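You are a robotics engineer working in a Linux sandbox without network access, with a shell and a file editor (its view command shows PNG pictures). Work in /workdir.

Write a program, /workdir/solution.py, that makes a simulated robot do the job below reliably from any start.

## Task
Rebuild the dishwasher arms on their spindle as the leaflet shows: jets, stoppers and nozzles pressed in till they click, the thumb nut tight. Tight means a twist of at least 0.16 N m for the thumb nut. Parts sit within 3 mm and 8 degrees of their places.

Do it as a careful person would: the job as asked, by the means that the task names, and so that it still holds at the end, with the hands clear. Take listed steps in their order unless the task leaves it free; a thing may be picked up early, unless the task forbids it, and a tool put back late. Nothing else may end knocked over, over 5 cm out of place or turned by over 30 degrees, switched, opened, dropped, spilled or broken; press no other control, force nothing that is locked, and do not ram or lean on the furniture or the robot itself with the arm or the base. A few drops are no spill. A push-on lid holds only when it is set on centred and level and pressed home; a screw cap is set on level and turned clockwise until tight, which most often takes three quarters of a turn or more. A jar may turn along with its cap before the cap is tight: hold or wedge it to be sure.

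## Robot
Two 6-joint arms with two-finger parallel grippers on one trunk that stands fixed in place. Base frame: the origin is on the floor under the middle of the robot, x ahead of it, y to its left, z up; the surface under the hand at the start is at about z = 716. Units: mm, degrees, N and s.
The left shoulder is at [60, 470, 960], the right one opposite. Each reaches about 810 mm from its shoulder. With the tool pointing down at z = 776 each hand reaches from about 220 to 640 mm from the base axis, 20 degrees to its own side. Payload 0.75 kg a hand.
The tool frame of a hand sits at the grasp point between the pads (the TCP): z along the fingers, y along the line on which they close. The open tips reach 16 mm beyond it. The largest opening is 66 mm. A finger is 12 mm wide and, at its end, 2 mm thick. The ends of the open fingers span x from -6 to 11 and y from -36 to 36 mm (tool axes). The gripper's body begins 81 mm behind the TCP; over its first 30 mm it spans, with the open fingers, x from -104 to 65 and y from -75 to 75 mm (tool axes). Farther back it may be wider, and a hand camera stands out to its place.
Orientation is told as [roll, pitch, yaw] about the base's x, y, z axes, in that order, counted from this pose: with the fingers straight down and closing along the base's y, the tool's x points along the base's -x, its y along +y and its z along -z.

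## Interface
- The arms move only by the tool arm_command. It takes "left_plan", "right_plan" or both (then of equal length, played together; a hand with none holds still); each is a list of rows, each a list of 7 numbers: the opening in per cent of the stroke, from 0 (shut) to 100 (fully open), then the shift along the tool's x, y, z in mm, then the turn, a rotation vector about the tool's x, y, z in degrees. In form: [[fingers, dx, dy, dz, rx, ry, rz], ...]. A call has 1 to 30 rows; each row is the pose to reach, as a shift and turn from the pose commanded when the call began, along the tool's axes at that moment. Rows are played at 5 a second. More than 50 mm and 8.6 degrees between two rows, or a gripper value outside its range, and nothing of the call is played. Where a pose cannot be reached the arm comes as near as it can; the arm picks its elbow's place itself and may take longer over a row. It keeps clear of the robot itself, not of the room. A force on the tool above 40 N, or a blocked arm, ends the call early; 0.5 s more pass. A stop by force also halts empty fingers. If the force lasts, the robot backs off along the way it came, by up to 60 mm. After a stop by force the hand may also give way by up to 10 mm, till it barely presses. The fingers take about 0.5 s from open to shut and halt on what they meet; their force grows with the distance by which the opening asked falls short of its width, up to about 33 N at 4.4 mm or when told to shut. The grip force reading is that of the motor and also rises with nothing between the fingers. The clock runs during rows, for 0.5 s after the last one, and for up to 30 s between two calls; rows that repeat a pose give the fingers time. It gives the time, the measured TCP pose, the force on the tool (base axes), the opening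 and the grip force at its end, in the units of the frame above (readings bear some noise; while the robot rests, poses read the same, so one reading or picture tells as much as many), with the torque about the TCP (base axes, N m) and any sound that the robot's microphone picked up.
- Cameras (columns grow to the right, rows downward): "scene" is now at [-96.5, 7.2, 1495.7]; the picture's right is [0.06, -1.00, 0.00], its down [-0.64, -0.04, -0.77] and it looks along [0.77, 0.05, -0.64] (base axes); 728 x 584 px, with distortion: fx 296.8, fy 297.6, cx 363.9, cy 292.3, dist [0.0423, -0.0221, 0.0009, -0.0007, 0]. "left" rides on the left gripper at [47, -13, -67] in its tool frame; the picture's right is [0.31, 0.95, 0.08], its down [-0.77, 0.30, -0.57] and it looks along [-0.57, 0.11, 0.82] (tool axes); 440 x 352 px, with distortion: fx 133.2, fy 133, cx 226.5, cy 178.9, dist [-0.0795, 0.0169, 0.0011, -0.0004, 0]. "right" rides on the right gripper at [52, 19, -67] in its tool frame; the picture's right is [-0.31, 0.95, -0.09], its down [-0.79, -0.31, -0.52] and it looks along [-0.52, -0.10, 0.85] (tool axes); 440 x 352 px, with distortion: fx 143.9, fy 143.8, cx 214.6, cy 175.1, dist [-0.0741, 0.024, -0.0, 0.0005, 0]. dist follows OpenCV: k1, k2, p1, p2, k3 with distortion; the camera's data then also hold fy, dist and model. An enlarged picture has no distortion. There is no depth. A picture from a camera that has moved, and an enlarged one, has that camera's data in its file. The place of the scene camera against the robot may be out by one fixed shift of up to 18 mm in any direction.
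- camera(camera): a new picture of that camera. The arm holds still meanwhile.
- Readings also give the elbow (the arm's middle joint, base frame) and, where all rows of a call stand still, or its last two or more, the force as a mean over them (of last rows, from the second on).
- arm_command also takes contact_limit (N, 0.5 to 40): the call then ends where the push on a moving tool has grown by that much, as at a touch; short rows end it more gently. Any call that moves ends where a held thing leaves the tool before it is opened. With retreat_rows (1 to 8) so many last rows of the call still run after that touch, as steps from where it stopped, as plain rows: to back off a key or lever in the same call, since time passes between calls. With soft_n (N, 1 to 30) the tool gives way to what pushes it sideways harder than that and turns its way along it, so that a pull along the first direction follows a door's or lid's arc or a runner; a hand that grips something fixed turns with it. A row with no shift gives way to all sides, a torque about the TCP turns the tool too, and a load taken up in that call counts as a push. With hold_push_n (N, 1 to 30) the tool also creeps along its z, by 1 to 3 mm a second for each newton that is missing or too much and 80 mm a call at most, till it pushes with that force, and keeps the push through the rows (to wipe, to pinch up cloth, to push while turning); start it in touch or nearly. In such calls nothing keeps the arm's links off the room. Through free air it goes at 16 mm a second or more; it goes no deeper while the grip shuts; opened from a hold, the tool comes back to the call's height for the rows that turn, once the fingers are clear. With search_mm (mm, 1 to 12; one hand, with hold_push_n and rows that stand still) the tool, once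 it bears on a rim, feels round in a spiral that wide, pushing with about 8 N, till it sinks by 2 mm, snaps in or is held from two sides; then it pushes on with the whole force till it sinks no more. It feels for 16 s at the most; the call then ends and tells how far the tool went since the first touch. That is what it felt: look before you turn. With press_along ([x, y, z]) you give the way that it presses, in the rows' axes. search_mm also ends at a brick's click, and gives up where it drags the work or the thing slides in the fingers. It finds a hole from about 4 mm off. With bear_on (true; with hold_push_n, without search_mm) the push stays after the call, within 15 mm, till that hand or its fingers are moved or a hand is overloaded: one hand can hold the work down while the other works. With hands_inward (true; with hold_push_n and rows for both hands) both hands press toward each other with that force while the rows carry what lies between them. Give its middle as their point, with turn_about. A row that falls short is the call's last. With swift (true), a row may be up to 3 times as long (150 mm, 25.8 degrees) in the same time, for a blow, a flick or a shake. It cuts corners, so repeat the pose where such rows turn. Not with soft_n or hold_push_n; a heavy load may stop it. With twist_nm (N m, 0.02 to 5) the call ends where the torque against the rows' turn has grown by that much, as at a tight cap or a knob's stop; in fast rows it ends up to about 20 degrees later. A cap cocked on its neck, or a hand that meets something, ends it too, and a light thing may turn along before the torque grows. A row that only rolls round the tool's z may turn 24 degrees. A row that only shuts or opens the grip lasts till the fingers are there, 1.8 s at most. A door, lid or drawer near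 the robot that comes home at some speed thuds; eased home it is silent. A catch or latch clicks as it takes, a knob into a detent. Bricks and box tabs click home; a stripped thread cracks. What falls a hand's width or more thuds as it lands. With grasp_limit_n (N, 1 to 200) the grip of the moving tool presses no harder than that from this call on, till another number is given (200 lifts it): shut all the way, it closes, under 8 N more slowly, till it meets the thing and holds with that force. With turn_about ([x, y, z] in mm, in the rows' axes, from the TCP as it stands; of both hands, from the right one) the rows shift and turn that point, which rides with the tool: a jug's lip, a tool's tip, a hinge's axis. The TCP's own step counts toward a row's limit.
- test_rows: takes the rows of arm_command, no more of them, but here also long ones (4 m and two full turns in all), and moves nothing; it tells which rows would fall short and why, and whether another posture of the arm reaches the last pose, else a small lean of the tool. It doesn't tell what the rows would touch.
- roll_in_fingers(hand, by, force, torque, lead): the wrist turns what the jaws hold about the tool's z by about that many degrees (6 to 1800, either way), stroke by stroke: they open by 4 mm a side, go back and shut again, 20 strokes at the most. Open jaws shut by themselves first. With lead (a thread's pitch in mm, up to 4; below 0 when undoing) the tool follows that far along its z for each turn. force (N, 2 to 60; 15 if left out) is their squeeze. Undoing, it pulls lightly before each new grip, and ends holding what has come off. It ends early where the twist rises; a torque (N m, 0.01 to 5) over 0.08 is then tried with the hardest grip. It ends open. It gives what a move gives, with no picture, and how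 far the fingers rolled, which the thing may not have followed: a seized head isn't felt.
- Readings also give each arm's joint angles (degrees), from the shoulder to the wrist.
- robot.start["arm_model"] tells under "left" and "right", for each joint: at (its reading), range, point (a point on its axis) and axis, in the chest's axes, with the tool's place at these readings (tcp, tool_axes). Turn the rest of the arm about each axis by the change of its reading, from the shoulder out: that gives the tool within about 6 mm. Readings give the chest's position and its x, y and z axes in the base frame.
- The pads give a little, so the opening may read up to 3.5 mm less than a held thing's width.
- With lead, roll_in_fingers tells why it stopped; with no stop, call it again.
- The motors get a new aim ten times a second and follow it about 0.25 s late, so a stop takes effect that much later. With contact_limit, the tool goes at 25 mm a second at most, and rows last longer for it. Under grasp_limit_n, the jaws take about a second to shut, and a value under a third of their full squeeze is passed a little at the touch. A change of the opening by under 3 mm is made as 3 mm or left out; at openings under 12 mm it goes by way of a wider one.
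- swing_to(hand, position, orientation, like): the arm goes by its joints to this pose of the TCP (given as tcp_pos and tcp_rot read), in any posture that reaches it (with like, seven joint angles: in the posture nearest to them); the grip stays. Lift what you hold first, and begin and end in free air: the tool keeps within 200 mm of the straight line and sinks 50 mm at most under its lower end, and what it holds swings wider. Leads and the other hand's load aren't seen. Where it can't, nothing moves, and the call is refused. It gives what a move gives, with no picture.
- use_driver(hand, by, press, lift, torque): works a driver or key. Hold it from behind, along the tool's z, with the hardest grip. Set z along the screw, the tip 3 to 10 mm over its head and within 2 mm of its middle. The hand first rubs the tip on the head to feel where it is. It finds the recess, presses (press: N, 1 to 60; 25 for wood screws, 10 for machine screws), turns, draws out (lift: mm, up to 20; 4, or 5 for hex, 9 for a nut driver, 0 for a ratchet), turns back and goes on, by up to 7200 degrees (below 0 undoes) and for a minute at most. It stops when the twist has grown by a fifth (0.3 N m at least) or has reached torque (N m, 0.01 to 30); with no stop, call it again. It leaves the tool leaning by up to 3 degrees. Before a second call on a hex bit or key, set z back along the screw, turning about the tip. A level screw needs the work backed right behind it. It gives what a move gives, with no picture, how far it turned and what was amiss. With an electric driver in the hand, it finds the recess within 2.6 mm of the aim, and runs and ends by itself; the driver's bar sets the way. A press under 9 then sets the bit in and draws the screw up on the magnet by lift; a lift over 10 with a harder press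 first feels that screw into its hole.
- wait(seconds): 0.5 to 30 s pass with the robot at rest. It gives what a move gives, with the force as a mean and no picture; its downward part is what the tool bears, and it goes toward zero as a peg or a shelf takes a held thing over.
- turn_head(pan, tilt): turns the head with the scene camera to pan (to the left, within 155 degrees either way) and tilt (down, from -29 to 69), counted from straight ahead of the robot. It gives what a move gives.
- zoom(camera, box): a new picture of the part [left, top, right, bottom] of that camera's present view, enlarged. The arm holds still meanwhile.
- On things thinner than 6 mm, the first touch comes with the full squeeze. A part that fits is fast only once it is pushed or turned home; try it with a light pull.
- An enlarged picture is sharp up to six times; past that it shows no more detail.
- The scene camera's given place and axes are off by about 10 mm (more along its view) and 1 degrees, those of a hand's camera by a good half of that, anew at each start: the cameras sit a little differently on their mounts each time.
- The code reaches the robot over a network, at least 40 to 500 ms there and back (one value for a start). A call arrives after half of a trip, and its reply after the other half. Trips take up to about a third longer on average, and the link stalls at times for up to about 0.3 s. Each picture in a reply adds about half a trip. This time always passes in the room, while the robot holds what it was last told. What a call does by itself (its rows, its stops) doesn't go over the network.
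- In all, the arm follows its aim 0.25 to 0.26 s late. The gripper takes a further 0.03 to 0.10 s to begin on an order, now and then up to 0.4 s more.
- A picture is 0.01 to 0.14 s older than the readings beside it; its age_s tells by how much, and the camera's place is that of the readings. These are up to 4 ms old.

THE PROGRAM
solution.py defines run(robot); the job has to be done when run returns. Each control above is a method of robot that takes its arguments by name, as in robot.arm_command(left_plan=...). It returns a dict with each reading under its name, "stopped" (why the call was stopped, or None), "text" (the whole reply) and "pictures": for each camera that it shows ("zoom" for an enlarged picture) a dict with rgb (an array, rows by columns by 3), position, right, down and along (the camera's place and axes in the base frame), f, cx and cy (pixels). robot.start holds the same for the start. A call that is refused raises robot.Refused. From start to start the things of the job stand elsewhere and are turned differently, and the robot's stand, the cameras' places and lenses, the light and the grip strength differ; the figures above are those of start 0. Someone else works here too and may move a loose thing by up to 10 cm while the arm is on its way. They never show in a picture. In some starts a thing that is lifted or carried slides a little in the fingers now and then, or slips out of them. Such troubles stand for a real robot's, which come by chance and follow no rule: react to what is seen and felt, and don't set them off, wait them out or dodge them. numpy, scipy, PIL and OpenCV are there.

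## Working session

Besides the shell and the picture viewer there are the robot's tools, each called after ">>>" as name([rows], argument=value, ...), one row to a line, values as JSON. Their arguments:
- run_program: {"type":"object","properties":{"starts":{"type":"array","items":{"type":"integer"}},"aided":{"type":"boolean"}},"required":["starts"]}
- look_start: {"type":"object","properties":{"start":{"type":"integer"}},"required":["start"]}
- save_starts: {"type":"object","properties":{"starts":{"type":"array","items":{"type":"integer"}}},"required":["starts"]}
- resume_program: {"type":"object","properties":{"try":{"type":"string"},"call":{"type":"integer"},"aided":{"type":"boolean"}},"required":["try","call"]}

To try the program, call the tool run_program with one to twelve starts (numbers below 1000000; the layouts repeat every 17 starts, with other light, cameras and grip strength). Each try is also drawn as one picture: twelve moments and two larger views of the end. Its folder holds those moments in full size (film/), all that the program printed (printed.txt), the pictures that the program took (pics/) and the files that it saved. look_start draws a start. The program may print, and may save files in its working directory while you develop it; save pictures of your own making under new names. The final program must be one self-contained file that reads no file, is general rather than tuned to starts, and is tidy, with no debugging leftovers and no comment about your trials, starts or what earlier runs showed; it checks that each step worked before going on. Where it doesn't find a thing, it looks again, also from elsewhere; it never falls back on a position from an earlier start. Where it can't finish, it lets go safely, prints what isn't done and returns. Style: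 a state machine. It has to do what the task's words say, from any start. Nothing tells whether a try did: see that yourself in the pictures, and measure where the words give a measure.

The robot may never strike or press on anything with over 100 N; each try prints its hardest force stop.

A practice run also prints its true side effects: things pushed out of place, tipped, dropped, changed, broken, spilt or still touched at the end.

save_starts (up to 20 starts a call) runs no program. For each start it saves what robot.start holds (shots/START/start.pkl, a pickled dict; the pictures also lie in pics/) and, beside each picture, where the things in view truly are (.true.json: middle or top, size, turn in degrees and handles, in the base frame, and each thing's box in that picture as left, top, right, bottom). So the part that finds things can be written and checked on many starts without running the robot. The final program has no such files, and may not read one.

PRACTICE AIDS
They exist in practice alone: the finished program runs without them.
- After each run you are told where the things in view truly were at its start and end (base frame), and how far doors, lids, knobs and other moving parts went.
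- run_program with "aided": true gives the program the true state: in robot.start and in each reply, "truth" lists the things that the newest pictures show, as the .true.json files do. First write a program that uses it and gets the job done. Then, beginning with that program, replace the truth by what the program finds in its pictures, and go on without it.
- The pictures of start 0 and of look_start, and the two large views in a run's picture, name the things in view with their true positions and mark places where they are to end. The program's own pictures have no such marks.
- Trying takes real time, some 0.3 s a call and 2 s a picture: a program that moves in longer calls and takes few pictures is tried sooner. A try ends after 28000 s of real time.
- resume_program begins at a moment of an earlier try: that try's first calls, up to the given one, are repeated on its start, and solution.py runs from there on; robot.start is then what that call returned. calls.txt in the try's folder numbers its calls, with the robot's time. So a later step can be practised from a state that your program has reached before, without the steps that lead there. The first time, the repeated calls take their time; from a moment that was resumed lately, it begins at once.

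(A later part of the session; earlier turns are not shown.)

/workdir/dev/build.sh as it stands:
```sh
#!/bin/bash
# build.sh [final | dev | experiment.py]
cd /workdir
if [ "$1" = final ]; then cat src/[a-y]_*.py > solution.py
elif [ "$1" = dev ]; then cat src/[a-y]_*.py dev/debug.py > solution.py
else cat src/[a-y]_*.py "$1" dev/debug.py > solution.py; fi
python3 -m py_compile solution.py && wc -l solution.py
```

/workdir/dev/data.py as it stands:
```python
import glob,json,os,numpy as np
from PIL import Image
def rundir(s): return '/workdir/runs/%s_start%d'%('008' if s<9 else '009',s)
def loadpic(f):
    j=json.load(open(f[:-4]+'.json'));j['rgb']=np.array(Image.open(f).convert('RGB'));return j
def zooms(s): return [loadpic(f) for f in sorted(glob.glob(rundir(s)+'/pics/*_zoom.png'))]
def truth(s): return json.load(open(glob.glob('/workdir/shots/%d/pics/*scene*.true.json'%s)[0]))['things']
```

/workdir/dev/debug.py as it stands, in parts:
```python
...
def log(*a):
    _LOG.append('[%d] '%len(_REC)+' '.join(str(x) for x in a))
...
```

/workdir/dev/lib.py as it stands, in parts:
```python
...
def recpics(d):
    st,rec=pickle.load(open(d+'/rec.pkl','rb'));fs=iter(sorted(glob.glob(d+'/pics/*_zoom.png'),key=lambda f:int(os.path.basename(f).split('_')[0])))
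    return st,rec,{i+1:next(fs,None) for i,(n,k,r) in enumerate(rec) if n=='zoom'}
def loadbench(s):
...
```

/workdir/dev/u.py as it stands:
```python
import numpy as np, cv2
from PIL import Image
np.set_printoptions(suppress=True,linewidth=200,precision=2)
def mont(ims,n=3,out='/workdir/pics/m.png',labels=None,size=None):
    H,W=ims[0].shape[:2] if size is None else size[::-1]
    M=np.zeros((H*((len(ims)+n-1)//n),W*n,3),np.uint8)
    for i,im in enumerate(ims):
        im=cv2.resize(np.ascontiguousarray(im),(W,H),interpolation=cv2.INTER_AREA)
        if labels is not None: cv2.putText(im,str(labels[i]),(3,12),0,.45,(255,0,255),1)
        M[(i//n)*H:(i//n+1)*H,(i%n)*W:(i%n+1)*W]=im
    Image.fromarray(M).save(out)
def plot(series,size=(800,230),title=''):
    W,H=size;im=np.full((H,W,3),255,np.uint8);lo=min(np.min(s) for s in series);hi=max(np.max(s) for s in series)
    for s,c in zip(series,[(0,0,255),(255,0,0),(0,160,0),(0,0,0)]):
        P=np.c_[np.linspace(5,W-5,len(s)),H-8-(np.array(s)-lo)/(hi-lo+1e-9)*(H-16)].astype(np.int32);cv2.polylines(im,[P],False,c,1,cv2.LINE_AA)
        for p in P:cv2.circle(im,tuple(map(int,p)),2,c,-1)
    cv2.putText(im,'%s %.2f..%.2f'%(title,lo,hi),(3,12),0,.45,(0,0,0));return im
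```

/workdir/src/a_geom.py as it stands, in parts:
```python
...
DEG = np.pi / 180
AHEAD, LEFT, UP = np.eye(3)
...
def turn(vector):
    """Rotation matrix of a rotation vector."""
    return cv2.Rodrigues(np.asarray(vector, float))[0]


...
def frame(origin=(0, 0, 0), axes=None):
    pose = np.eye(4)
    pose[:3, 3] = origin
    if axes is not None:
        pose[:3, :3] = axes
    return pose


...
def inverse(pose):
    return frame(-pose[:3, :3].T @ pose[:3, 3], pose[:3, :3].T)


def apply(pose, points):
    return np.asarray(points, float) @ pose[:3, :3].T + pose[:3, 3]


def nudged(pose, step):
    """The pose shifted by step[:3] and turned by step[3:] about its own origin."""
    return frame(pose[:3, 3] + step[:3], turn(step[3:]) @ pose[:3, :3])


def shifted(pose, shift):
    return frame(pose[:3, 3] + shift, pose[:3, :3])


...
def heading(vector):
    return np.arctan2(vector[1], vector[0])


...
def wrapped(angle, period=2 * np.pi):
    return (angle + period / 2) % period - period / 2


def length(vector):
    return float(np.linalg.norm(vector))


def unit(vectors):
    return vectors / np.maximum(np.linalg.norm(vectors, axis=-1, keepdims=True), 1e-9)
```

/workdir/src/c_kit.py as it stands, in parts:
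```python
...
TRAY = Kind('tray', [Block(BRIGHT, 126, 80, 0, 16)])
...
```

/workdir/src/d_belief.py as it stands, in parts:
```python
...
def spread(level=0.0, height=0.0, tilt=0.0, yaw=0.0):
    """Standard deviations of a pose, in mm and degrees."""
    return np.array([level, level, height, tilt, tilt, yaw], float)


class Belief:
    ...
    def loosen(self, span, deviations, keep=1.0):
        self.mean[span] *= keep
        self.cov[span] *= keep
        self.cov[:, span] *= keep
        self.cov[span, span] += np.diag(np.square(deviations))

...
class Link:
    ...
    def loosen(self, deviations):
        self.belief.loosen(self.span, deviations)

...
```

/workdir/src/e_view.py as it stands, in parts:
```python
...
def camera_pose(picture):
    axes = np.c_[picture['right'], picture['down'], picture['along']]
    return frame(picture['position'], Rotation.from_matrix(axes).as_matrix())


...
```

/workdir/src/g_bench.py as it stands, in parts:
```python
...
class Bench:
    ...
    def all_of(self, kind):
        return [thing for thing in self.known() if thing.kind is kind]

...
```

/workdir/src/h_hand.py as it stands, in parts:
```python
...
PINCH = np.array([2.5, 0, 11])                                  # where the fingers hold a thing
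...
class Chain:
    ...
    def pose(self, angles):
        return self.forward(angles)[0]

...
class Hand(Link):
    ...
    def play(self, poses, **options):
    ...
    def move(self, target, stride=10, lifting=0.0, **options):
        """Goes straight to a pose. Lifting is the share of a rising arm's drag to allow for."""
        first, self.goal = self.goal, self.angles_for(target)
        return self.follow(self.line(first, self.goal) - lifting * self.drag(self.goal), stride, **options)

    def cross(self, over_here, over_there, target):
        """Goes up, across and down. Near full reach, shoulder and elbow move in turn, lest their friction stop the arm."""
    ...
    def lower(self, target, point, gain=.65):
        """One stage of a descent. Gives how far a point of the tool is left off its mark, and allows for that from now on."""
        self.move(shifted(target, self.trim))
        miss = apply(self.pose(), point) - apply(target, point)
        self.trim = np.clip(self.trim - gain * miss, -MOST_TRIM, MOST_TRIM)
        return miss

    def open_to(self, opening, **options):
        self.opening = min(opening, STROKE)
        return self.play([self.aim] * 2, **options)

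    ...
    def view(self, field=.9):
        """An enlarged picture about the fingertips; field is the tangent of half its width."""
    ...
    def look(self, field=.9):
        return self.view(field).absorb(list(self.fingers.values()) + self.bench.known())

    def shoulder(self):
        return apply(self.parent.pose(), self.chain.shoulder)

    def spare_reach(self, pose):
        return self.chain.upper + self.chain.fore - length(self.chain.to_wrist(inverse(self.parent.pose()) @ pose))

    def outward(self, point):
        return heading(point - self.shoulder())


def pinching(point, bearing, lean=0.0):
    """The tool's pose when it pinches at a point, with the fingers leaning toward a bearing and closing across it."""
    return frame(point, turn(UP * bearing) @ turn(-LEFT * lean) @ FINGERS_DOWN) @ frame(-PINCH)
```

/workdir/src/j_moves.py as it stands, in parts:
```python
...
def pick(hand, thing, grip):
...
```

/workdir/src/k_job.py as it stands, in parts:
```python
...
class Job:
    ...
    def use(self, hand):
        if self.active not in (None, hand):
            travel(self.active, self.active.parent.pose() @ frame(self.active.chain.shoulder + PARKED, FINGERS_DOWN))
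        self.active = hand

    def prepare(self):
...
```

```bash
cd /workdir; rm -f pics/m.png; cd dev; python3 - <<'E'
from lib import *
ims=[]
for run,n in (('010_start0',58),('010_start0',60),('019_start9',45),('019_start9',130)):
    st,rec,f=recpics('/workdir/runs/'+run)
    im=np.array(Image.open(f[n]).convert('RGB'));h,w=im.shape[:2];print(h,w)
    ims.append(cv2.resize(im[h//2-h//5:h//2+h//5,w//2-w//5:w//2+w//5],(660,528),interpolation=cv2.INTER_CUBIC))
mont(ims,2,size=(660,528))
E
cd ..; grep -n "^\[5[3-9]\]\|^\[60\]" runs/010_start0/log.txt | cut -c1-250
```

```text
351 440
351 440
351 440
351 440
200:[53] arm_ r 1 [51.5 -0.9 -0.5  1.5 -0.1 -0.1  0.3]  -> [451.3, -432.6, 750.0] F [-13.3, 0.3, 5.7] w 34.0 t 77.7  {"right joints allow a turn about the tool's z of": [170.0, -170.0]}
201:[54]    see finger:0.93 finger:1.00 cam [ 0.  0.  0. -0.  0.  0.]
202:[54]    see tray:1.00 jet:1.00 jet:0.86 nozzle:0.86 cam [-0.23 -0.14 -0.03 -0.01  0.01  0.  ]
203:[54] z 0 err [-1.37  0.76 -0.1  -0.09  0.25  0.22] after look [-1.69  0.6  -0.46 -0.1   0.33  0.15]
204:[55] arm_ r 1 [51.5 -1.6 -0.8 -0.4 -0.1 -0.3  0.2]  -> [454.4, -432.2, 750.0] F [-5.8, -0.1, 4.2] w 34.0 t 78.7  {"right joints allow a turn about the tool's z of": [170.0, -170.0]}
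205:[56]    see finger:0.93 finger:1.00 cam [ 0. -0.  0. -0.  0.  0.]
206:[56]    see tray:1.00 jet:1.00 jet:0.87 nozzle:0.89 cam [-0.09  0.35 -0.19  0.03  0.02 -0.06]
207:[56] z 0 err [ 1.6   0.88 -0.12  0.28 -0.39 -0.28] after look [ 1.59  0.92 -0.24  0.32 -0.4  -0.48]
208:[57] arm_ r 2 [0. 0. 0. 0. 0. 0. 0.]  -> [455.4, -432.3, 750.2] F [0.1, 0.8, 3.2] w 16.5 t 80.2  {'left_mean force': [2.29, 0.68, -8.37], 'right_mean force': [-7.22, 0.03, 4.24], "right joints allow a turn about the tool's z of": [170.0, -170.0]}
209:[58]    see finger:1.00 finger:1.00 cam [ 0.  0.  0. -0.  0. -0.]
210:[58]    see tray:1.00 thumb:0.73 jet:0.99 jet:1.00 jet:0.87 nozzle:0.90 cam [ 0.37  0.11  0.41 -0.17  0.17 -0.12]
211:[58] held [ 4.81  0.01 27.46] [-0.01  0.01 -1.  ]
212:[59] arm_ r 6 [  0.   -1.1  -3.6 -50.    0.4   0.    0.4]  -> [448.5, -434.0, 785.8] F [-1.6, 0.2, -9.4] w 16.5 t 82.2  {"right joints allow a turn about the tool's z of": [170.0, -170.0]}
213:[60]    see finger:0.94 finger:1.00 cam [ 0.  0. -0. -0. -0.  0.]
214:[60]    see tray:1.00 thumb:0.44 jet:0.97 jet:1.00 jet:0.91 nozzle:0.93 cam [ 1.69 -0.74 -0.41 -0.16 -0.41  0.71]
215:[60] held [ 4.74 -0.12 27.18] [-0.    0.01 -1.  ]
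```

View /workdir/pics/m.png

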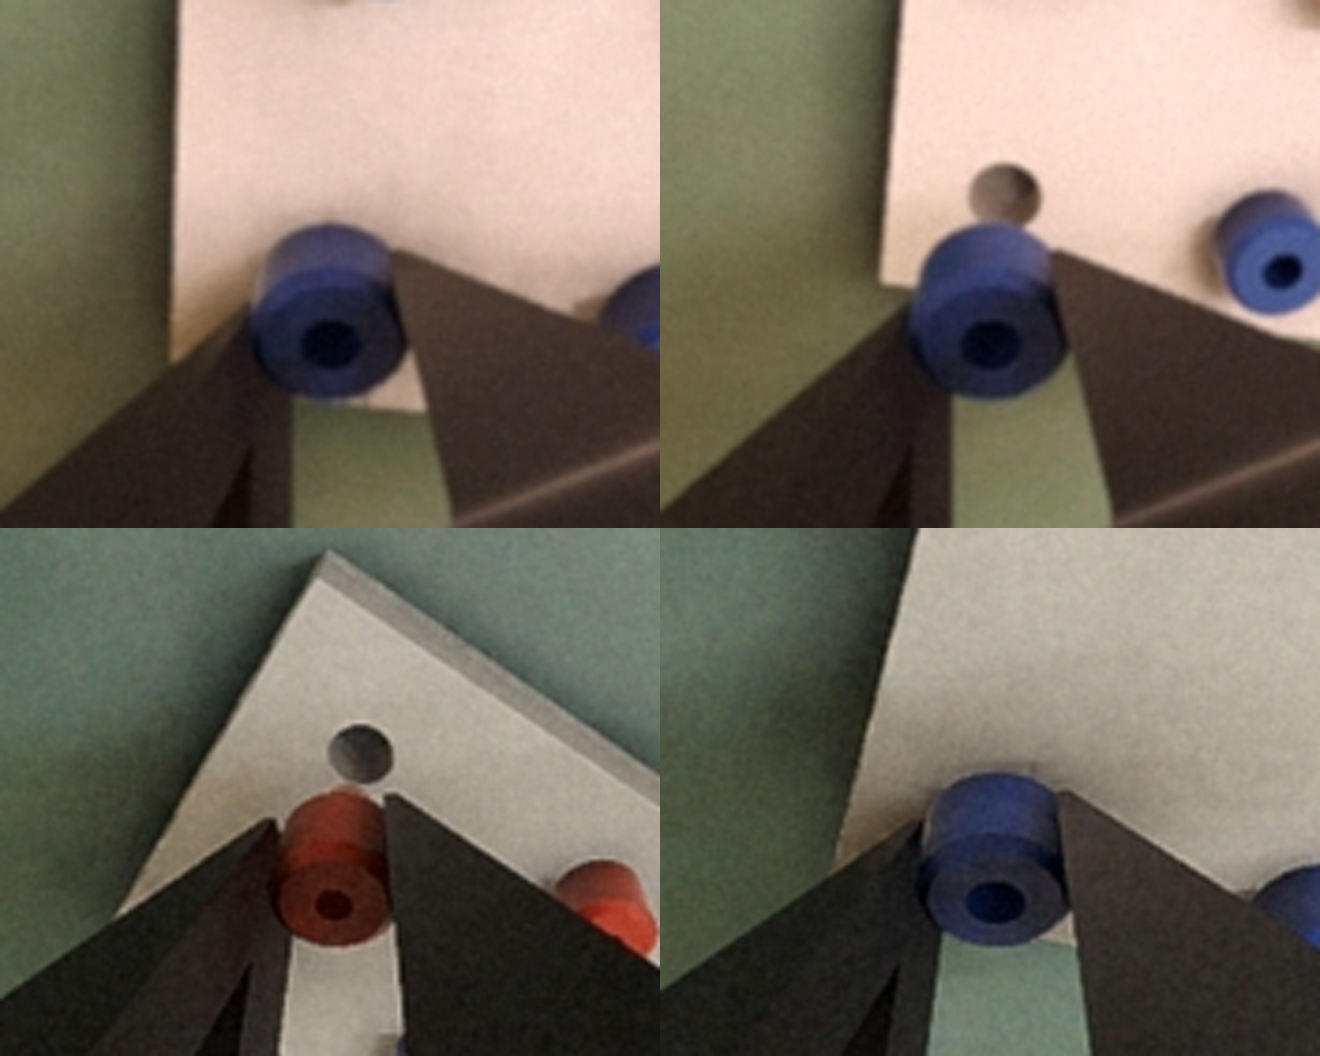

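```bash
cd /workdir/dev; python3 - <<'E'
from lib import *
def hole(run,n,c,depth):
    st,rec,f=recpics('/workdir/runs/'+run);r=rec[n-1][2];p=r['pictures']['zoom']
    im=np.array(Image.open(f[n]).convert('RGB')).astype(np.float32)[...,0];h,w=im.shape
    c=np.array([w//2-w//5+c[0]*(2*(w//5))/660,h//2-h//5+c[1]*(2*(h//5))/528])
    pts=[]
    for a in np.arange(0,360,10)*DEG:
        s=np.arange(3,14,.1);d=np.array([np.cos(a),np.sin(a)]);v=ndimage.map_coordinates((im/255)**2.2,(c+s[:,None]*d).T[::-1],order=3)
        pts.append(c+s[np.argmax(np.gradient(v))]*d)
    pts=np.array(pts);C=camera_pose(p);rays=np.c_[(pts-(p['cx'],p['cy']))/p['f'],np.ones(len(pts))]@C[:3,:3].T
    P=C[:3,3]+rays*((depth-C[2,3])/rays[:,2])[:,None]
    print(run,n,cv2.fitEllipse((P[:,:2]-P[:,:2].mean(0)).astype(np.float32))[1])
hole('010_start0',60,(345,194),750.2-17.4)
hole('019_start9',45,(361,226),749.7-17.3)
E
cd ..; for s in 1 9; do python3 - <<E
import pickle
st,rec=pickle.load(open('/workdir/runs/017_start$s/rec.pkl','rb'))
print(len(rec))
last=None
for i,(n,k,r) in enumerate(rec):
    if isinstance(r,dict) and r.get('truth'):
        s=[(t['name'].split()[-1][:3],*map(int,t['centre']),t['tilt']) for t in r['truth'] if t['size'][2]==22 and (t['tilt']>0 or t['centre'][1]<-100)]
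        if s!=last and any(x[-1]>0 for x in s): print(i+1,str(s).replace("'",'').replace(',',''))
        last=s
E
done | cut -c1-220 | awk 'NR<14 || (NR>0 && /^[0-9]+$/){c=0} c++<12'
```

```text
010_start0 60 (9.666336059570312, 11.769729614257812)
019_start9 45 (9.273980140686035, 9.81982135772705)
182
155 [(jet 340 -385 772 1) (jet 357 -426 772 1) (sto 423 -350 772 1) (sto 440 -391 773 1) (noz 382 -368 772 1) (noz 399 -408 772 1)]
156 [(jet 457 -177 845 2) (jet 483 -213 846 1) (sto 530 -125 843 2) (sto 556 -161 843 2) (noz 494 -151 844 2) (noz 519 -187 844 2)]
157 [(jet 456 -179 833 2) (jet 482 -215 834 1) (sto 530 -127 831 2) (sto 555 -163 831 2) (noz 493 -153 832 2) (noz 518 -189 833 2)]
158 [(jet 456 -179 833 2) (jet 482 -215 834 1) (sto 530 -127 831 2) (sto 555 -163 831 2) (noz 493 -153 832 2) (noz 518 -189 832 2)]
159 [(jet 455 -187 821 2) (jet 481 -223 821 1) (sto 529 -135 817 2) (sto 554 -171 818 2) (noz 492 -161 819 2) (noz 518 -197 819 2)]
160 [(jet 455 -187 821 2) (jet 481 -223 821 1) (sto 529 -135 817 2) (sto 554 -171 818 2) (noz 492 -161 819 2) (noz 517 -197 819 2)]
161 [(jet 453 -189 810 2) (jet 478 -225 810 2) (sto 526 -137 806 2) (sto 552 -173 806 2) (noz 489 -163 808 2) (noz 515 -199 808 2)]
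162 [(jet 453 -189 809 2) (jet 478 -225 810 2) (sto 526 -137 806 2) (sto 552 -173 806 2) (noz 489 -163 808 2) (noz 515 -199 808 2)]
163 [(jet 452 -193 801 2) (jet 478 -229 801 2) (sto 526 -141 797 2) (sto 551 -177 797 2) (noz 489 -167 799 2) (noz 514 -203 799 2)]
164 [(jet 452 -193 800 2) (jet 478 -229 801 2) (sto 526 -141 797 2) (sto 551 -177 797 2) (noz 489 -167 799 2) (noz 514 -203 799 2)]
165 [(jet 453 -193 799 1) (jet 478 -229 798 1) (sto 526 -141 797 1) (sto 552 -176 796 1) (noz 489 -167 798 1) (noz 515 -202 797 1)]
166 [(jet 453 -193 799 1) (jet 478 -229 798 1) (sto 526 -141 797 1) (sto 552 -176 796 1) (noz 489 -167 798 1) (noz 515 -203 797 1)]
167 [(jet 453 -193 796 2) (jet 479 -229 795 1) (sto 526 -140 796 2) (sto 552 -176 794 2) (noz 490 -167 796 2) (noz 515 -202 794 2)]
168 [(jet 453 -194 795 3) (jet 479 -229 793 1) (sto 526 -141 796 3) (sto 552 -176 794 3) (noz 490 -167 795 3) (noz 515 -203 793 3)]
169 [(jet 454 -194 794 3) (jet 479 -229 793 0) (sto 526 -141 796 3) (sto 552 -176 794 3) (noz 490 -167 795 3) (noz 516 -203 793 3)]
170 [(jet 454 -194 794 3) (jet 480 -229 792 1) (sto 527 -140 796 3) (sto 553 -176 794 3) (noz 490 -167 795 3) (noz 516 -202 793 3)]
171 [(jet 455 -194 794 3) (jet 481 -229 792 1) (sto 527 -140 796 3) (sto 553 -175 794 3) (noz 491 -167 795 3) (noz 517 -202 793 3)]
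173 [(jet 455 -194 794 3) (jet 482 -229 792 2) (sto 527 -140 796 3) (sto 554 -175 794 3) (noz 491 -167 795 3) (noz 518 -202 793 3)]
174 [(jet 455 -194 793 3) (jet 482 -229 791 2) (sto 527 -140 796 3) (sto 554 -175 794 3) (noz 491 -167 795 3) (noz 518 -202 793 3)]
175 [(jet 455 -194 793 3) (jet 482 -229 791 3) (sto 527 -140 796 3) (sto 554 -175 794 3) (noz 491 -167 795 3) (noz 518 -202 793 3)]
177 [(jet 456 -194 793 3) (jet 482 -229 791 3) (sto 527 -140 796 3) (sto 554 -175 794 3) (noz 491 -167 795 3) (noz 518 -202 793 3)]
179 [(jet 456 -194 794 3) (jet 483 -229 792 3) (sto 528 -139 797 3) (sto 554 -174 795 3) (noz 492 -167 795 3) (noz 518 -202 794 3)]
180 [(jet 456 -189 794 3) (jet 481 -225 792 3) (sto 530 -138 797 3) (sto 555 -174 795 3) (noz 493 -164 795 3) (noz 518 -200 794 3)]
216
156 [(jet 376 -504 770 1) (jet 343 -535 769 1) (sto 378 -440 768 1) (sto 408 -472 769 1) (noz 313 -502 768 1) (noz 346 -471 768 1)]
157 [(jet 398 -258 845 1) (jet 394 -303 845 0) (sto 359 -208 843 1) (sto 403 -213 844 1) (noz 349 -298 845 1) (noz 354 -253 844 1)]
158 [(jet 398 -259 833 1) (jet 394 -304 834 0) (sto 359 -209 832 1) (sto 402 -214 832 1) (noz 349 -298 833 1) (noz 354 -254 832 1)]
160 [(jet 394 -267 816 1) (jet 390 -312 817 0) (sto 355 -217 815 1) (sto 399 -222 815 1) (noz 346 -306 816 1) (noz 350 -262 815 1)]
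161 [(jet 394 -267 816 1) (jet 390 -312 817 0) (sto 355 -217 815 1) (sto 399 -222 815 1) (noz 346 -307 816 1) (noz 350 -262 815 1)]
162 [(jet 392 -272 805 1) (jet 388 -316 805 0) (sto 353 -222 803 1) (sto 397 -226 803 1) (noz 344 -311 804 1) (noz 348 -267 804 1)]
163 [(jet 392 -272 804 1) (jet 388 -316 805 0) (sto 353 -222 803 1) (sto 397 -226 803 1) (noz 344 -311 804 1) (noz 348 -267 803 1)]
164 [(jet 391 -273 797 1) (jet 386 -318 798 0) (sto 351 -224 796 1) (sto 395 -228 796 1) (noz 342 -313 797 1) (noz 347 -269 797 1)]
165 [(jet 391 -273 797 1) (jet 386 -318 798 0) (sto 351 -224 796 1) (sto 395 -228 796 1) (noz 342 -313 797 1) (noz 347 -269 796 1)]
166 [(jet 391 -274 794 2) (jet 387 -319 792 1) (sto 351 -225 794 2) (sto 395 -229 795 2) (noz 342 -315 791 2) (noz 347 -270 793 2)]
168 [(jet 392 -275 792 3) (jet 388 -320 790 2) (sto 351 -226 793 3) (sto 395 -230 794 3) (noz 344 -316 789 3) (noz 347 -271 791 3)]
```

```bash
cd /workdir; python3 - <<E
import pickle
st,rec=pickle.load(open('/workdir/runs/019_start9/rec.pkl','rb'))
for i in list(range(111,127)):
    n,k,r=rec[i]
    s=[(t['name'].split()[-1][:3],*map(int,t['centre']),int(t['yaw']),t['tilt']) for t in r.get('truth',[]) if t['size'][2]==22 and (t['centre'][1]<-400)]
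    print(i+1,n[:3],r.get('right_tcp_rot'),r.get('right_ft_torque'),str(s).replace("'",'').replace(',',''))
E
tail -25 runs/017_start9/printed.txt | cut -c1-300; python3 - <<E
import pickle
st,rec=pickle.load(open('/workdir/runs/017_start9/rec.pkl','rb'))
last=None
for i in range(176,216):
    n,k,r=rec[i]
    s=[(t['name'].split()[-1][:3],*map(int,t['centre']),t['tilt']) for t in r.get('truth',[]) if t['size'][2]==22 and (t['centre'][1]<-100)]
    if s!=last and i<186 or i==215:print(i+1,n[:3],str(s).replace("'",'').replace(',',''))
    last=s
E
```

```text
112 zoo None None [(jet 372 -505 735 -35 0) (jet 337 -534 734 25 0) (sto 378 -442 734 -55 0) (sto 406 -476 734 80 0)]
113 arm [1.9, -8.0, -18.9] [0.11, 0.45, 0.05] [(jet 372 -505 735 -35 0) (jet 337 -534 734 25 0) (sto 378 -442 734 -55 0) (sto 406 -476 734 80 0)]
114 arm [1.6, -8.0, -19.1] [0.06, 0.22, 0.07] [(jet 372 -505 735 -35 0) (jet 337 -534 734 25 0) (sto 378 -442 734 -55 0) (sto 406 -476 734 80 0)]
115 zoo None None [(jet 372 -505 735 -35 0) (jet 337 -534 734 25 0) (sto 378 -442 734 -55 0) (sto 406 -476 734 80 0)]
116 zoo None None [(jet 372 -505 735 -35 0) (jet 337 -534 734 25 0) (sto 378 -442 734 -55 0) (sto 406 -476 734 80 0)]
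117 arm [1.6, -7.9, -19.2] [-0.12, -0.29, 0.08] [(jet 371 -505 735 -35 0) (jet 337 -534 734 25 0) (sto 378 -442 734 -55 0) (sto 406 -476 734 80 0)]
118 arm [4.8, -6.6, -43.8] [-0.02, 0.19, -0.05] [(jet 382 -519 739 -56 3) (jet 339 -533 736 3 4) (sto 410 -463 742 -43 3) (sto 425 -505 740 119 3)]
119 arm [1.7, -7.7, -19.6] [-0.19, -0.41, -0.12] [(jet 371 -504 739 -33 1) (jet 337 -535 738 27 1) (sto 374 -442 738 -19 1) (sto 404 -474 738 110 1)]
120 arm [1.8, -8.1, -19.5] [-0.18, -0.3, -0.11] [(jet 372 -504 741 -32 2) (jet 339 -535 741 28 2) (sto 375 -442 740 -19 2) (sto 406 -474 741 110 2)]
121 zoo None None [(jet 372 -504 741 -32 2) (jet 339 -535 741 28 2) (sto 375 -441 740 -19 2) (sto 405 -474 741 110 2)]
122 arm [4.8, -6.5, -44.1] [-0.04, -0.01, -0.06] [(jet 382 -519 746 -56 4) (jet 339 -533 743 3 4) (sto 410 -463 749 -43 4) (sto 424 -505 748 86 4)]
123 arm [1.8, -7.7, -19.1] [-0.26, -0.38, 0.07] [(jet 371 -503 746 -32 1) (jet 338 -534 746 28 1) (sto 374 -440 745 -18 1) (sto 404 -472 746 110 1)]
124 arm [-1.7, -7.9, 6.1] [-0.19, -0.37, 0.01] [(jet 355 -494 745 -7 5) (jet 338 -536 749 53 4) (sto 331 -436 739 6 5) (sto 372 -453 742 135 5)]
125 arm [1.7, -7.8, -19.0] [-0.15, -0.28, -0.05] [(jet 371 -503 751 -32 1) (jet 338 -534 751 28 1) (sto 373 -440 749 -18 1) (sto 403 -472 750 111 1)]
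126 zoo None None [(jet 371 -503 751 -32 1) (jet 338 -534 751 28 1) (sto 373 -441 749 -18 1) (sto 403 -473 750 111 1)]
127 arm [1.6, -7.4, -19.1] [0.15, 0.51, 0.04] [(jet 368 -502 735 -32 1) (jet 335 -533 736 28 1) (sto 370 -439 735 -18 1) (sto 401 -472 735 111 1)]
lution.py", line 1344, in f
    return g(self)
  File "solution.py", line 1238, in choose
    log('  lean', np.arccos(-self.plan.grip[2, 2].clip(-1, 1)) / DEG)
                             ~~~~~~~~~~~~~~^^^^^^
TypeError: 'NoneType' object is not subscriptable

177 zoo [(jet 393 -273 792 3) (jet 390 -318 790 3) (sto 352 -225 795 3) (sto 397 -228 795 2) (noz 345 -316 790 11) (noz 349 -271 791 3)]
178 arm [(jet 383 -285 740 4) (jet 390 -330 737 4) (sto 153 -154 730 87) (sto 285 -237 729 90) (noz 167 -367 729 90) (noz 253 -265 726 93)]
179 arm [(jet 383 -285 740 4) (jet 390 -330 737 4) (sto 303 -222 729 90) (noz -211 -392 5 90) (noz 257 -266 725 90)]
180 arm [(jet 383 -285 740 4) (jet 390 -330 737 4) (sto 303 -222 729 90) (noz -211 -393 5 90) (noz 257 -266 725 90)]
216 zoo [(jet 383 -285 740 4) (jet 390 -330 737 4) (sto 303 -222 729 90) (noz -211 -393 5 90) (noz 257 -266 725 90)]
```

```bash
cd /workdir; cat > dev/x5.py <<'E'


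def run(robot):
    global rise
    job=Job(robot);job.prepare();b=job.bench;real=rise;k=int(robot.start['right_tcp_pos'][0]*10)
    def state(hand,ref=None):
        r=_REC[-1][2];p=hand.reading[:3,3]
        T=sorted([t for t in r['truth'] if t['size'][2]==22 and length((t['centre']-p)[:2])<115],key=lambda t:length((t['centre']-p)[:2]))
        return np.array([t['centre']+[t['tilt'],t['yaw']] for t in T])
    for hand in job.hands:
        job.use(hand);tray=min(b.all_of(TRAY),key=lambda t:length(t.pose()[:3,3]-hand.shoulder()))
        for n,thing in enumerate(sorted([t for t in b.small if t.parent is tray],key=lambda t:length(t.pose()[:3,3]-hand.shoulder()))):
            seat=thing.local[:2,3];p=thing.pose()[:3,3];out=hand.outward(p)
            to=unit((tray.pose()[:3,3]-p)*[1,1,0])
            bearing=out+np.clip(wrapped(heading(to)-out,np.pi),-60*DEG,60*DEG);d=turn(UP*bearing)[:,0];d*=np.sign(d@to)
            grip=pinching(p+UP*16.3+d*3,bearing)
            if hand.spare_reach(grip)<35:continue
            try:
                rise=lambda h,z:None;pick(hand,thing,grip);rise=real
            except Trouble:
                rise=real;hand.open_to(40);rise(hand,40);continue
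            s0=state(hand);z0=s0[0,2];T=hand.pose();ax=np.cross(UP,d)
            def test(name):
                hand.move(shifted(T,UP*8),4,lifting=1);s=state(hand);ok=s[1:,2].max()-z0<2.5
                log('RES',name,thing.kind.name,seat,'free' if ok else 'TIGHT',s[:,2]-z0)
                hand.move(shifted(T,UP*3),4)
                return ok
            ok=test('plain')
            k+=not ok
            for attempt in range(0 if ok else 3):
                name='JTL'[(k+attempt)%3]
                try:
                  if name=='J':
                    hand.move(T,lifting=.6);A=hand.aim
                    hand.play([shifted(A,UP*45),shifted(A,UP*14),shifted(A,UP*14)],swift=True);s=state(hand);log('RES  jerk',s[:,2]-z0)
                    if s[1:,2].max()-z0<2.5:break
                    hand.goal=hand.angles;hand.move(shifted(T,UP*3),4)
                  if name=='T':
                    D=shifted(T,-UP*6);hand.move(D,4)
                    for a in(25,-25,0):
                        hand.move(nudged(frame(p),np.r_[0,0,0,UP*a*DEG])@frame(-p)@D);s=state(hand);log('RES  twist',a,(s[:2]-s0[:2]).ravel(),hand.force)
                    hand.move(shifted(T,UP*3),4)
                  if name=='L':
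                    c=p+UP*10+d*8.5;D=shifted(T,-UP*4);hand.move(D,4)
                    for a in(6,12,18,24):
                        hand.move(shifted(nudged(frame(c),np.r_[0,0,0,ax*a*DEG])@frame(-c)@T,-UP*4));s=state(hand);log('RES  lever',a,(s[:2]-s0[:2]).ravel(),hand.force)
                    hand.view();hand.open_to(26);rise(hand,3);s=state(hand);log('RES  let go',(s[:2]-s0[:2]).ravel())
                    hand.move(shifted(T,UP*20));tray.loosen(spread(3,0,0,3));hand.look();T=shifted(T,(thing.pose()[:3,3]-p)*[1,1,0]);p=thing.pose()[:3,3]
                    for z in(8,3,0):hand.lower(shifted(T,UP*z),PINCH)
                    hand.open_to(0)
                except Trouble:pass
                if name!='J' and test(name):break
            if state(hand)[0,2]-z0>9:
                log('RES out');return
            hand.open_to(thing.kind.width+11);rise(hand,30)
E
dev/build.sh dev/x5.py
```

```text
1424 solution.py
```

>>> run_program(starts=[0,1,9,18], aided=true)

```text
start 0: the program ran to its end; ended at 217 s after 194 calls; force stops 0; side effects: none; picture: runs/020_start0/film.png
truly, at the start (base frame, mm): thrust washer middle [644.0, 125.0, 719.0], turned -57.0 degrees; wash arm middle [578.0, -95.0, 729.0], turned -99.0 degrees; spacer bush middle [511.0, 129.0, 724.0], turned -75.0 degrees; rinse arm middle [655.0, -119.0, 726.0], turned -96.0 degrees; wash jet middle [449.0, -437.0, 733.0], turned -52.0 degrees; wash jet middle [468.0, -397.0, 733.0], turned 75.0 degrees; wash jet middle [409.0, -418.0, 733.0], turned 62.0 degrees; wash jet middle [432.0, 196.0, 733.0], turned -122.0 degrees; wash jet middle [459.0, 139.0, 733.0], turned -38.0 degrees; wash jet middle [474.0, 181.0, 733.0], turned -157.0 degrees; clean-out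 stopper middle [375.0, 170.0, 733.0], turned 126.0 degrees; clean-out stopper middle [389.0, 211.0, 733.0], turned -65.0 degrees; rinse nozzle middle [368.0, -398.0, 733.0], turned 20.0 degrees; rinse nozzle middle [387.0, -359.0, 733.0], turned -50.0 degrees; rinse nozzle middle [417.0, 155.0, 733.0], turned -90.0 degrees; rinse nozzle middle [427.0, -378.0, 733.0], turned -61.0 degrees
truly, at the end (base frame, mm): thrust washer middle [644.0, 125.0, 719.0], turned -57.0 degrees; wash arm middle [578.0, -95.0, 729.0], turned -99.0 degrees; spacer bush middle [511.0, 129.0, 724.0], turned -75.0 degrees; rinse arm middle [655.0, -119.0, 726.0], turned -96.0 degrees; wash jet middle [451.0, -437.0, 733.0], turned -51.0 degrees; wash jet middle [470.0, -398.0, 733.0], turned 76.0 degrees; wash jet middle [411.0, -420.0, 733.0], turned 62.0 degrees; wash jet middle [428.0, 198.0, 733.0], turned -127.0 degrees; wash jet middle [454.0, 141.0, 733.0], turned -37.0 degrees; wash jet middle [470.0, 182.0, 733.0], turned -157.0 degrees; clean-out stopper middle [355.0, 857.0, 727.0], turned 107.0 degrees; clean-out stopper middle [539.0, 183.0, 727.0], turned 53.0 degrees; rinse nozzle middle [370.0, -399.0, 733.0], turned 31.0 degrees; rinse nozzle middle [388.0, -360.0, 733.0], turned -50.0 degrees; rinse nozzle middle [412.0, 158.0, 733.0], turned -96.0 degrees; rinse nozzle middle [429.0, -379.0, 733.0], turned -61.0 degrees

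start 1: the program ran to its end; ended at 91 s after 61 calls; force stops 0; side effects: arm jet2 is still touched; picture: runs/020_start1/film.png
truly, at the start (base frame, mm): thrust washer middle [511.0, 231.0, 723.0], turned -70.0 degrees; wash arm middle [538.0, -88.0, 733.0], turned -73.0 degrees; spacer bush middle [569.0, 195.0, 728.0], turned -101.0 degrees; rinse arm middle [612.0, -88.0, 730.0], turned -84.0 degrees; wash jet middle [317.0, 130.0, 737.0], turned -48.0 degrees; wash jet middle [336.0, -385.0, 737.0], turned 130.0 degrees; wash jet middle [346.0, 164.0, 737.0], turned -126.0 degrees; wash jet middle [352.0, -426.0, 737.0], turned -171.0 degrees; wash jet middle [375.0, 198.0, 737.0], turned 43.0 degrees; wash jet middle [409.0, 170.0, 737.0], turned -74.0 degrees; clean-out stopper middle [419.0, -352.0, 737.0], turned -22.0 degrees; clean-out stopper middle [435.0, -392.0, 737.0], turned 76.0 degrees; rinse nozzle middle [351.0, 101.0, 737.0], turned 58.0 degrees; rinse nozzle middle [380.0, 136.0, 737.0], turned 24.0 degrees; rinse nozzle middle [377.0, -368.0, 737.0], turned -78.0 degrees; rinse nozzle middle [394.0, -409.0, 737.0], turned -51.0 degrees
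truly, at the end (base frame, mm): thrust washer middle [511.0, 231.0, 723.0], turned -70.0 degrees; wash arm middle [538.0, -88.0, 733.0], turned -73.0 degrees; spacer bush middle [569.0, 195.0, 728.0], turned -101.0 degrees; rinse arm middle [612.0, -88.0, 730.0], turned -84.0 degrees; wash jet middle [317.0, 130.0, 737.0], turned -48.0 degrees; wash jet middle [339.0, -387.0, 758.0], turned 134.0 degrees; wash jet middle [346.0, 164.0, 737.0], turned -126.0 degrees; wash jet middle [360.0, -426.0, 757.0], turned -166.0 degrees; wash jet middle [375.0, 198.0, 737.0], turned 43.0 degrees; wash jet middle [409.0, 170.0, 737.0], turned -74.0 degrees; clean-out stopper middle [418.0, -344.0, 756.0], turned -76.0 degrees; clean-out stopper middle [440.0, -381.0, 756.0], turned 85.0 degrees; rinse nozzle middle [351.0, 101.0, 737.0], turned 58.0 degrees; rinse nozzle middle [380.0, 136.0, 737.0], turned 24.0 degrees; rinse nozzle middle [379.0, -365.0, 757.0], turned -41.0 degrees; rinse nozzle middle [400.0, -404.0, 756.0], turned -43.0 degrees
ckages/numpy/_core/fromnumeric.py", line 46, in _wrapit
    result = getattr(arr, method)(*args, **kwds)
numpy._core._exceptions._UFuncOutputCastingError: Cannot cast ufunc 'multiply' output from dtype('float64') to dtype('bool') with casting rule 'same_kind'

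start 9: the program ran to its end; ended at 118 s after 98 calls; force stops 0; side effects: arm jet4 is still touched; picture: runs/020_start9/film.png
truly, at the start (base frame, mm): thrust washer middle [572.0, 31.0, 720.0], turned -99.0 degrees; wash arm middle [476.0, -194.0, 730.0], turned -103.0 degrees; spacer bush middle [508.0, -506.0, 725.0], turned -67.0 degrees; rinse arm middle [543.0, -221.0, 727.0], turned -97.0 degrees; wash jet middle [371.0, -504.0, 735.0], turned -48.0 degrees; wash jet middle [311.0, 66.0, 734.0], turned 91.0 degrees; wash jet middle [374.0, 75.0, 734.0], turned 36.0 degrees; wash jet middle [337.0, -533.0, 734.0], turned 29.0 degrees; wash jet middle [410.0, 49.0, 734.0], turned -1.0 degrees; wash jet middle [384.0, 13.0, 734.0], turned -85.0 degrees; clean-out stopper middle [377.0, -441.0, 734.0], turned -55.0 degrees; clean-out stopper middle [405.0, -474.0, 734.0], turned 82.0 degrees; rinse nozzle middle [309.0, -500.0, 734.0], turned -146.0 degrees; rinse nozzle middle [348.0, 40.0, 734.0], turned 58.0 degrees; rinse nozzle middle [343.0, -470.0, 734.0], turned -15.0 degrees; rinse nozzle middle [337.0, 102.0, 734.0], turned 69.0 degrees
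truly, at the end (base frame, mm): thrust washer middle [572.0, 31.0, 720.0], turned -99.0 degrees; wash arm middle [476.0, -194.0, 730.0], turned -103.0 degrees; spacer bush middle [508.0, -506.0, 725.0], turned -67.0 degrees; rinse arm middle [543.0, -221.0, 727.0], turned -97.0 degrees; wash jet middle [370.0, -501.0, 754.0], turned -37.0 degrees; wash jet middle [311.0, 66.0, 734.0], turned 91.0 degrees; wash jet middle [374.0, 75.0, 734.0], turned 36.0 degrees; wash jet middle [335.0, -529.0, 754.0], turned 23.0 degrees; wash jet middle [410.0, 49.0, 734.0], turned -1.0 degrees; wash jet middle [384.0, 13.0, 734.0], turned -85.0 degrees; clean-out stopper middle [379.0, -439.0, 752.0], turned -55.0 degrees; clean-out stopper middle [406.0, -473.0, 753.0], turned 79.0 degrees; rinse nozzle middle [501.0, -413.0, 725.0], turned -169.0 degrees; rinse nozzle middle [348.0, 40.0, 734.0], turned 58.0 degrees; rinse nozzle middle [326.0, -424.0, 725.0], turned -28.0 degrees; rinse nozzle middle [337.0, 102.0, 734.0], turned 69.0 degrees
ckages/numpy/_core/fromnumeric.py", line 46, in _wrapit
    result = getattr(arr, method)(*args, **kwds)
numpy._core._exceptions._UFuncOutputCastingError: Cannot cast ufunc 'multiply' output from dtype('float64') to dtype('bool') with casting rule 'same_kind'

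start 18: the program ran to its end; ended at 69 s after 46 calls; force stops 0; side effects: arm jet2 is still touched; picture: runs/020_start18/film.png
truly, at the start (base frame, mm): thrust washer middle [511.0, 231.0, 723.0], turned -70.0 degrees; wash arm middle [538.0, -88.0, 733.0], turned -73.0 degrees; spacer bush middle [569.0, 195.0, 728.0], turned -101.0 degrees; rinse arm middle [612.0, -88.0, 730.0], turned -84.0 degrees; wash jet middle [317.0, 130.0, 737.0], turned -48.0 degrees; wash jet middle [336.0, -385.0, 737.0], turned 130.0 degrees; wash jet middle [346.0, 164.0, 737.0], turned -126.0 degrees; wash jet middle [352.0, -426.0, 737.0], turned -171.0 degrees; wash jet middle [375.0, 198.0, 737.0], turned 43.0 degrees; wash jet middle [409.0, 170.0, 737.0], turned -74.0 degrees; clean-out stopper middle [419.0, -352.0, 737.0], turned -22.0 degrees; clean-out stopper middle [435.0, -392.0, 737.0], turned 76.0 degrees; rinse nozzle middle [351.0, 101.0, 737.0], turned 58.0 degrees; rinse nozzle middle [380.0, 136.0, 737.0], turned 24.0 degrees; rinse nozzle middle [377.0, -368.0, 737.0], turned -78.0 degrees; rinse nozzle middle [394.0, -409.0, 737.0], turned -51.0 degrees
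truly, at the end (base frame, mm): thrust washer middle [511.0, 231.0, 723.0], turned -70.0 degrees; wash arm middle [538.0, -88.0, 733.0], turned -73.0 degrees; spacer bush middle [569.0, 195.0, 728.0], turned -101.0 degrees; rinse arm middle [612.0, -88.0, 730.0], turned -84.0 degrees; wash jet middle [317.0, 130.0, 737.0], turned -48.0 degrees; wash jet middle [339.0, -384.0, 757.0], turned 129.0 degrees; wash jet middle [346.0, 164.0, 737.0], turned -126.0 degrees; wash jet middle [375.0, 198.0, 737.0], turned 43.0 degrees; wash jet middle [409.0, 170.0, 737.0], turned -74.0 degrees; clean-out stopper middle [421.0, -348.0, 757.0], turned -20.0 degrees; clean-out stopper middle [439.0, -389.0, 757.0], turned 78.0 degrees; rinse nozzle middle [351.0, 101.0, 737.0], turned 58.0 degrees; rinse nozzle middle [380.0, 136.0, 737.0], turned 24.0 degrees; rinse nozzle middle [380.0, -365.0, 757.0], turned -80.0 degrees; rinse nozzle middle [397.0, -406.0, 757.0], turned -51.0 degrees; thumb nut middle [614.0, -313.0, 729.0], turned -106.0 degrees
ckages/numpy/_core/fromnumeric.py", line 46, in _wrapit
    result = getattr(arr, method)(*args, **kwds)
numpy._core._exceptions._UFuncOutputCastingError: Cannot cast ufunc 'multiply' output from dtype('float64') to dtype('bool') with casting rule 'same_kind'
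```

```bash
cd /workdir; for d in runs/020*; do echo $d; grep "RES\|TROUBLE\|Error\|heard" $d/log.txt | sed 's/  */ /g;s/\. / /g;s/\[ /[/g' | cut -c1-130; done
```

```text
runs/020_start0
[41] RES plain nozzle [-45 -22.] free [9 0 0 0 0 0.]
[59] RES plain nozzle [-45 22.] free [8 0 0 0 0 0.]
[78] RES plain jet [0 -22.] free [9 0 0 0 0 0.]
[90] TROUBLE the nozzle is not where it was
[100] TROUBLE the jet is not where it was
[113] TROUBLE the jet is not where it was
[131] RES plain stopper [-45 22.] free [9 0 0 0 0 0.]
[149] RES plain stopper [-45 -22.] free [7 0 0 0 0 0.]
[164] TROUBLE the jet is not where it was
[171] TROUBLE the nozzle is not where it was
[181] TROUBLE the jet is not where it was
[192] TROUBLE the jet is not where it was
runs/020_start1
[42] RES plain jet [45 -22.] TIGHT [8 7 8 7 6 6.]
[45] RES lever 6 [-1 0 0 0 0 -1 2 0 0 3.] [-8.9 -2.1 14.9]
[46] RES lever 12 [-1 0 0 2 0 -1 2 0 0 3.] [-10.6 -3.3 11 ]
[47] RES lever 18 [0 0 1 3 0 -1 2 0 0 3.] [-10.9 -3 12.7]
[48] RES lever 24 [0 0 1 3 1 -1 2 0 0 3.] [-11.9 -2.7 11.9]
[51] RES let go [0 4 1 0 0 -23 -53 0 0 -92.]
[58] RES L jet [45 -22.] TIGHT [10 8 8 10 8 6.]
 hand.play([shifted(A,UP*45),shifted(A,UP*14),shifted(A,UP*14)],swift=True);s=state(hand);log('RES jerk',s[:,2]-z0)
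numpy._core._exceptions._UFuncOutputCastingError: Cannot cast ufunc 'multiply' output from dtype('float64') to dtype('bool') with 
runs/020_start18
[43] RES plain jet [45 -22.] TIGHT [7 6 7 6 6 5.]
 hand.play([shifted(A,UP*45),shifted(A,UP*14),shifted(A,UP*14)],swift=True);s=state(hand);log('RES jerk',s[:,2]-z0)
numpy._core._exceptions._UFuncOutputCastingError: Cannot cast ufunc 'multiply' output from dtype('float64') to dtype('bool') with 
runs/020_start9
[42] RES plain nozzle [45 -22.] free [10 0 0 1 0 0.]
[60] RES plain nozzle [0 -22.] free [9 1 0 0 0.]
[79] RES plain jet [45 22.] TIGHT [9 9 8 8 8.]
[82] RES lever 6 [0 0 0 1 0 0 0 0 0 0.] [-13.2 2.4 19.1]
[83] RES lever 12 [0 0 1 2 1 0 0 0 0 0.] [-11.1 1.2 19 ]
[84] RES lever 18 [0 0 1 2 3 0 0 0 0 0.] [-12.7 0.2 18.1]
[85] RES lever 24 [0 0 1 2 3 0 0 0 0 0.] [-11.8 -1.9 18.4]
[88] RES let go [-1 1 1 0 2 -1 2 0 0 1.]
[95] RES L jet [45 22.] TIGHT [9 8 7 6 -9.]
 hand.play([shifted(A,UP*45),shifted(A,UP*14),shifted(A,UP*14)],swift=True);s=state(hand);log('RES jerk',s[:,2]-z0)
numpy._core._exceptions._UFuncOutputCastingError: Cannot cast ufunc 'multiply' output from dtype('float64') to dtype('bool') with 
```

```bash
cd /workdir/dev; python3 - <<E
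from lib import *
for s in range(17):
    T=[t for t in truth(s) if t['size'][2]==22]
    st=np.mean([t['centre'] for t in T if 'stop' in t['name']],0);near=[t for t in T if length(t['centre']-st)<130];c=np.mean([t['centre'] for t in near],0)
    far=np.mean([t['centre'] for t in T if t not in near],0)
    b,l,r=loadbench(s);sp=apply(inverse(b.base.pose()),b.spindle.pose()[:3,3])
    print(s,len(T),'nozzle rack',c[:2].round(),'yaw',round(heading(st-c)/DEG),'jets',sum('jet' in t['name'] for t in near),'far shoulder',round(max(length(c[:2]-(60,y)) for y in(470,-470))),'other',far[:2].round(),'spindle',sp[:2].round())
for run,nm in(('020_start0','stop'),('020_start9','nozz')):
  st,rec=pickle.load(open('/workdir/runs/%s/rec.pkl'%run,'rb'));last=None
  for i,(n,k,r) in enumerate(rec):
    s=[(*map(int,t['centre']),t['tilt']) for t in r.get('truth',[]) if nm in t['name'] and (nm=='stop' or t['centre'][1]<-100)]
    if s!=last and i>30 and s:print(i+1,n[:3],r.get('heard',''),s)
    last=s
E
```

```text
0 12 nozzle rack [424. 175.] yaw 160 jets 3 far shoulder 741 other [ 418. -398.] spindle [ 497. -121.]
1 12 nozzle rack [ 386. -389.] yaw 22 jets 2 far shoulder 918 other [363. 150.] spindle [468. -95.]
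2 12 nozzle rack [ 380. -452.] yaw 49 jets 1 far shoulder 976 other [394. 118.] spindle [ 465. -179.]
3 12 nozzle rack [ 378. -378.] yaw 37 jets 3 far shoulder 905 other [298. 178.] spindle [408. -97.]
4 12 nozzle rack [ 436. -447.] yaw -10 jets 1 far shoulder 991 other [420. 182.] spindle [ 481. -140.]
5 12 nozzle rack [398.  34.] yaw -30 jets 2 far shoulder 607 other [ 342. -468.] spindle [ 466. -156.]
6 12 nozzle rack [ 445. -463.] yaw 31 jets 2 far shoulder 1009 other [473. 105.] spindle [ 460. -159.]
7 12 nozzle rack [379. 110.] yaw 167 jets 2 far shoulder 663 other [ 460. -412.] spindle [ 467. -169.]
8 12 nozzle rack [348. 176.] yaw 46 jets 3 far shoulder 708 other [ 473. -383.] spindle [ 474. -127.]
9 12 nozzle rack [ 357. -487.] yaw 41 jets 2 far shoulder 1002 other [361.  58.] spindle [ 406. -186.]
10 12 nozzle rack [ 402. -382.] yaw 45 jets 2 far shoulder 918 other [372. 148.] spindle [ 458. -156.]
11 12 nozzle rack [382.  67.] yaw 12 jets 4 far shoulder 626 other [ 314. -447.] spindle [ 447. -196.]
12 12 nozzle rack [ 464. -437.] yaw 8 jets 2 far shoulder 993 other [405.  95.] spindle [ 467. -153.]
13 12 nozzle rack [ 361. -352.] yaw -16 jets 3 far shoulder 875 other [414.  86.] spindle [ 483. -161.]
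14 12 nozzle rack [ 409. -432.] yaw -7 jets 2 far shoulder 968 other [399.  72.] spindle [ 453. -164.]
15 12 nozzle rack [ 394. -384.] yaw 9 jets 4 far shoulder 916 other [420. 113.] spindle [ 465. -160.]
16 12 nozzle rack [ 398. -354.] yaw 21 jets 3 far shoulder 890 other [393. 159.] spindle [ 475. -103.]
129 arm  [(375, 170, 733, 0), (390, 211, 733, 0)]
131 arm  [(373, 171, 733, 0), (389, 212, 742, 0)]
132 arm  [(375, 170, 733, 0), (388, 212, 734, 0)]
133 arm  [(374, 170, 733, 0), (388, 212, 733, 0)]
147 arm  [(374, 171, 733, 0), (388, 212, 733, 0)]
149 arm  [(373, 171, 740, 0), (387, 214, 733, 0)]
150 arm  [(374, 171, 735, 0), (388, 212, 733, 0)]
151 arm  [(383, 415, 727, 90), (523, 218, 728, 85)]
152 arm  [(408, 687, 727, 90), (539, 183, 727, 68)]
153 arm  [(355, 857, 727, 90), (539, 183, 727, 68)]
40 arm  [(309, -499, 734, 0), (343, -470, 734, 0)]
42 arm  [(309, -499, 744, 0), (342, -470, 734, 0)]
43 arm  [(308, -499, 737, 0), (343, -470, 734, 0)]
44 arm  [(557, -404, 726, 91), (341, -469, 734, 0)]
45 arm  [(501, -413, 725, 90), (341, -469, 734, 0)]
58 arm  [(501, -413, 725, 90), (341, -470, 734, 0)]
60 arm  [(501, -413, 725, 90), (341, -470, 743, 0)]
61 arm  [(501, -413, 725, 90), (341, -470, 737, 0)]
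62 arm  [(501, -413, 725, 90), (341, -470, 734, 0)]
77 arm  [(501, -413, 725, 90), (342, -470, 734, 0)]
79 arm  [(501, -413, 725, 90), (342, -470, 742, 1)]
80 arm  [(501, -413, 725, 90), (341, -470, 735, 1)]
81 arm  [(501, -413, 725, 90), (341, -470, 734, 0)]
84 arm  [(501, -413, 725, 90), (342, -470, 734, 0)]
87 arm  [(501, -413, 725, 90), (340, -468, 734, 0)]
88 arm  [(501, -413, 725, 90), (341, -469, 734, 0)]
89 arm  [(501, -413, 725, 90), (340, -468, 734, 0)]
94 arm  [(501, -413, 725, 90), (326, -424, 725, 90)]
```

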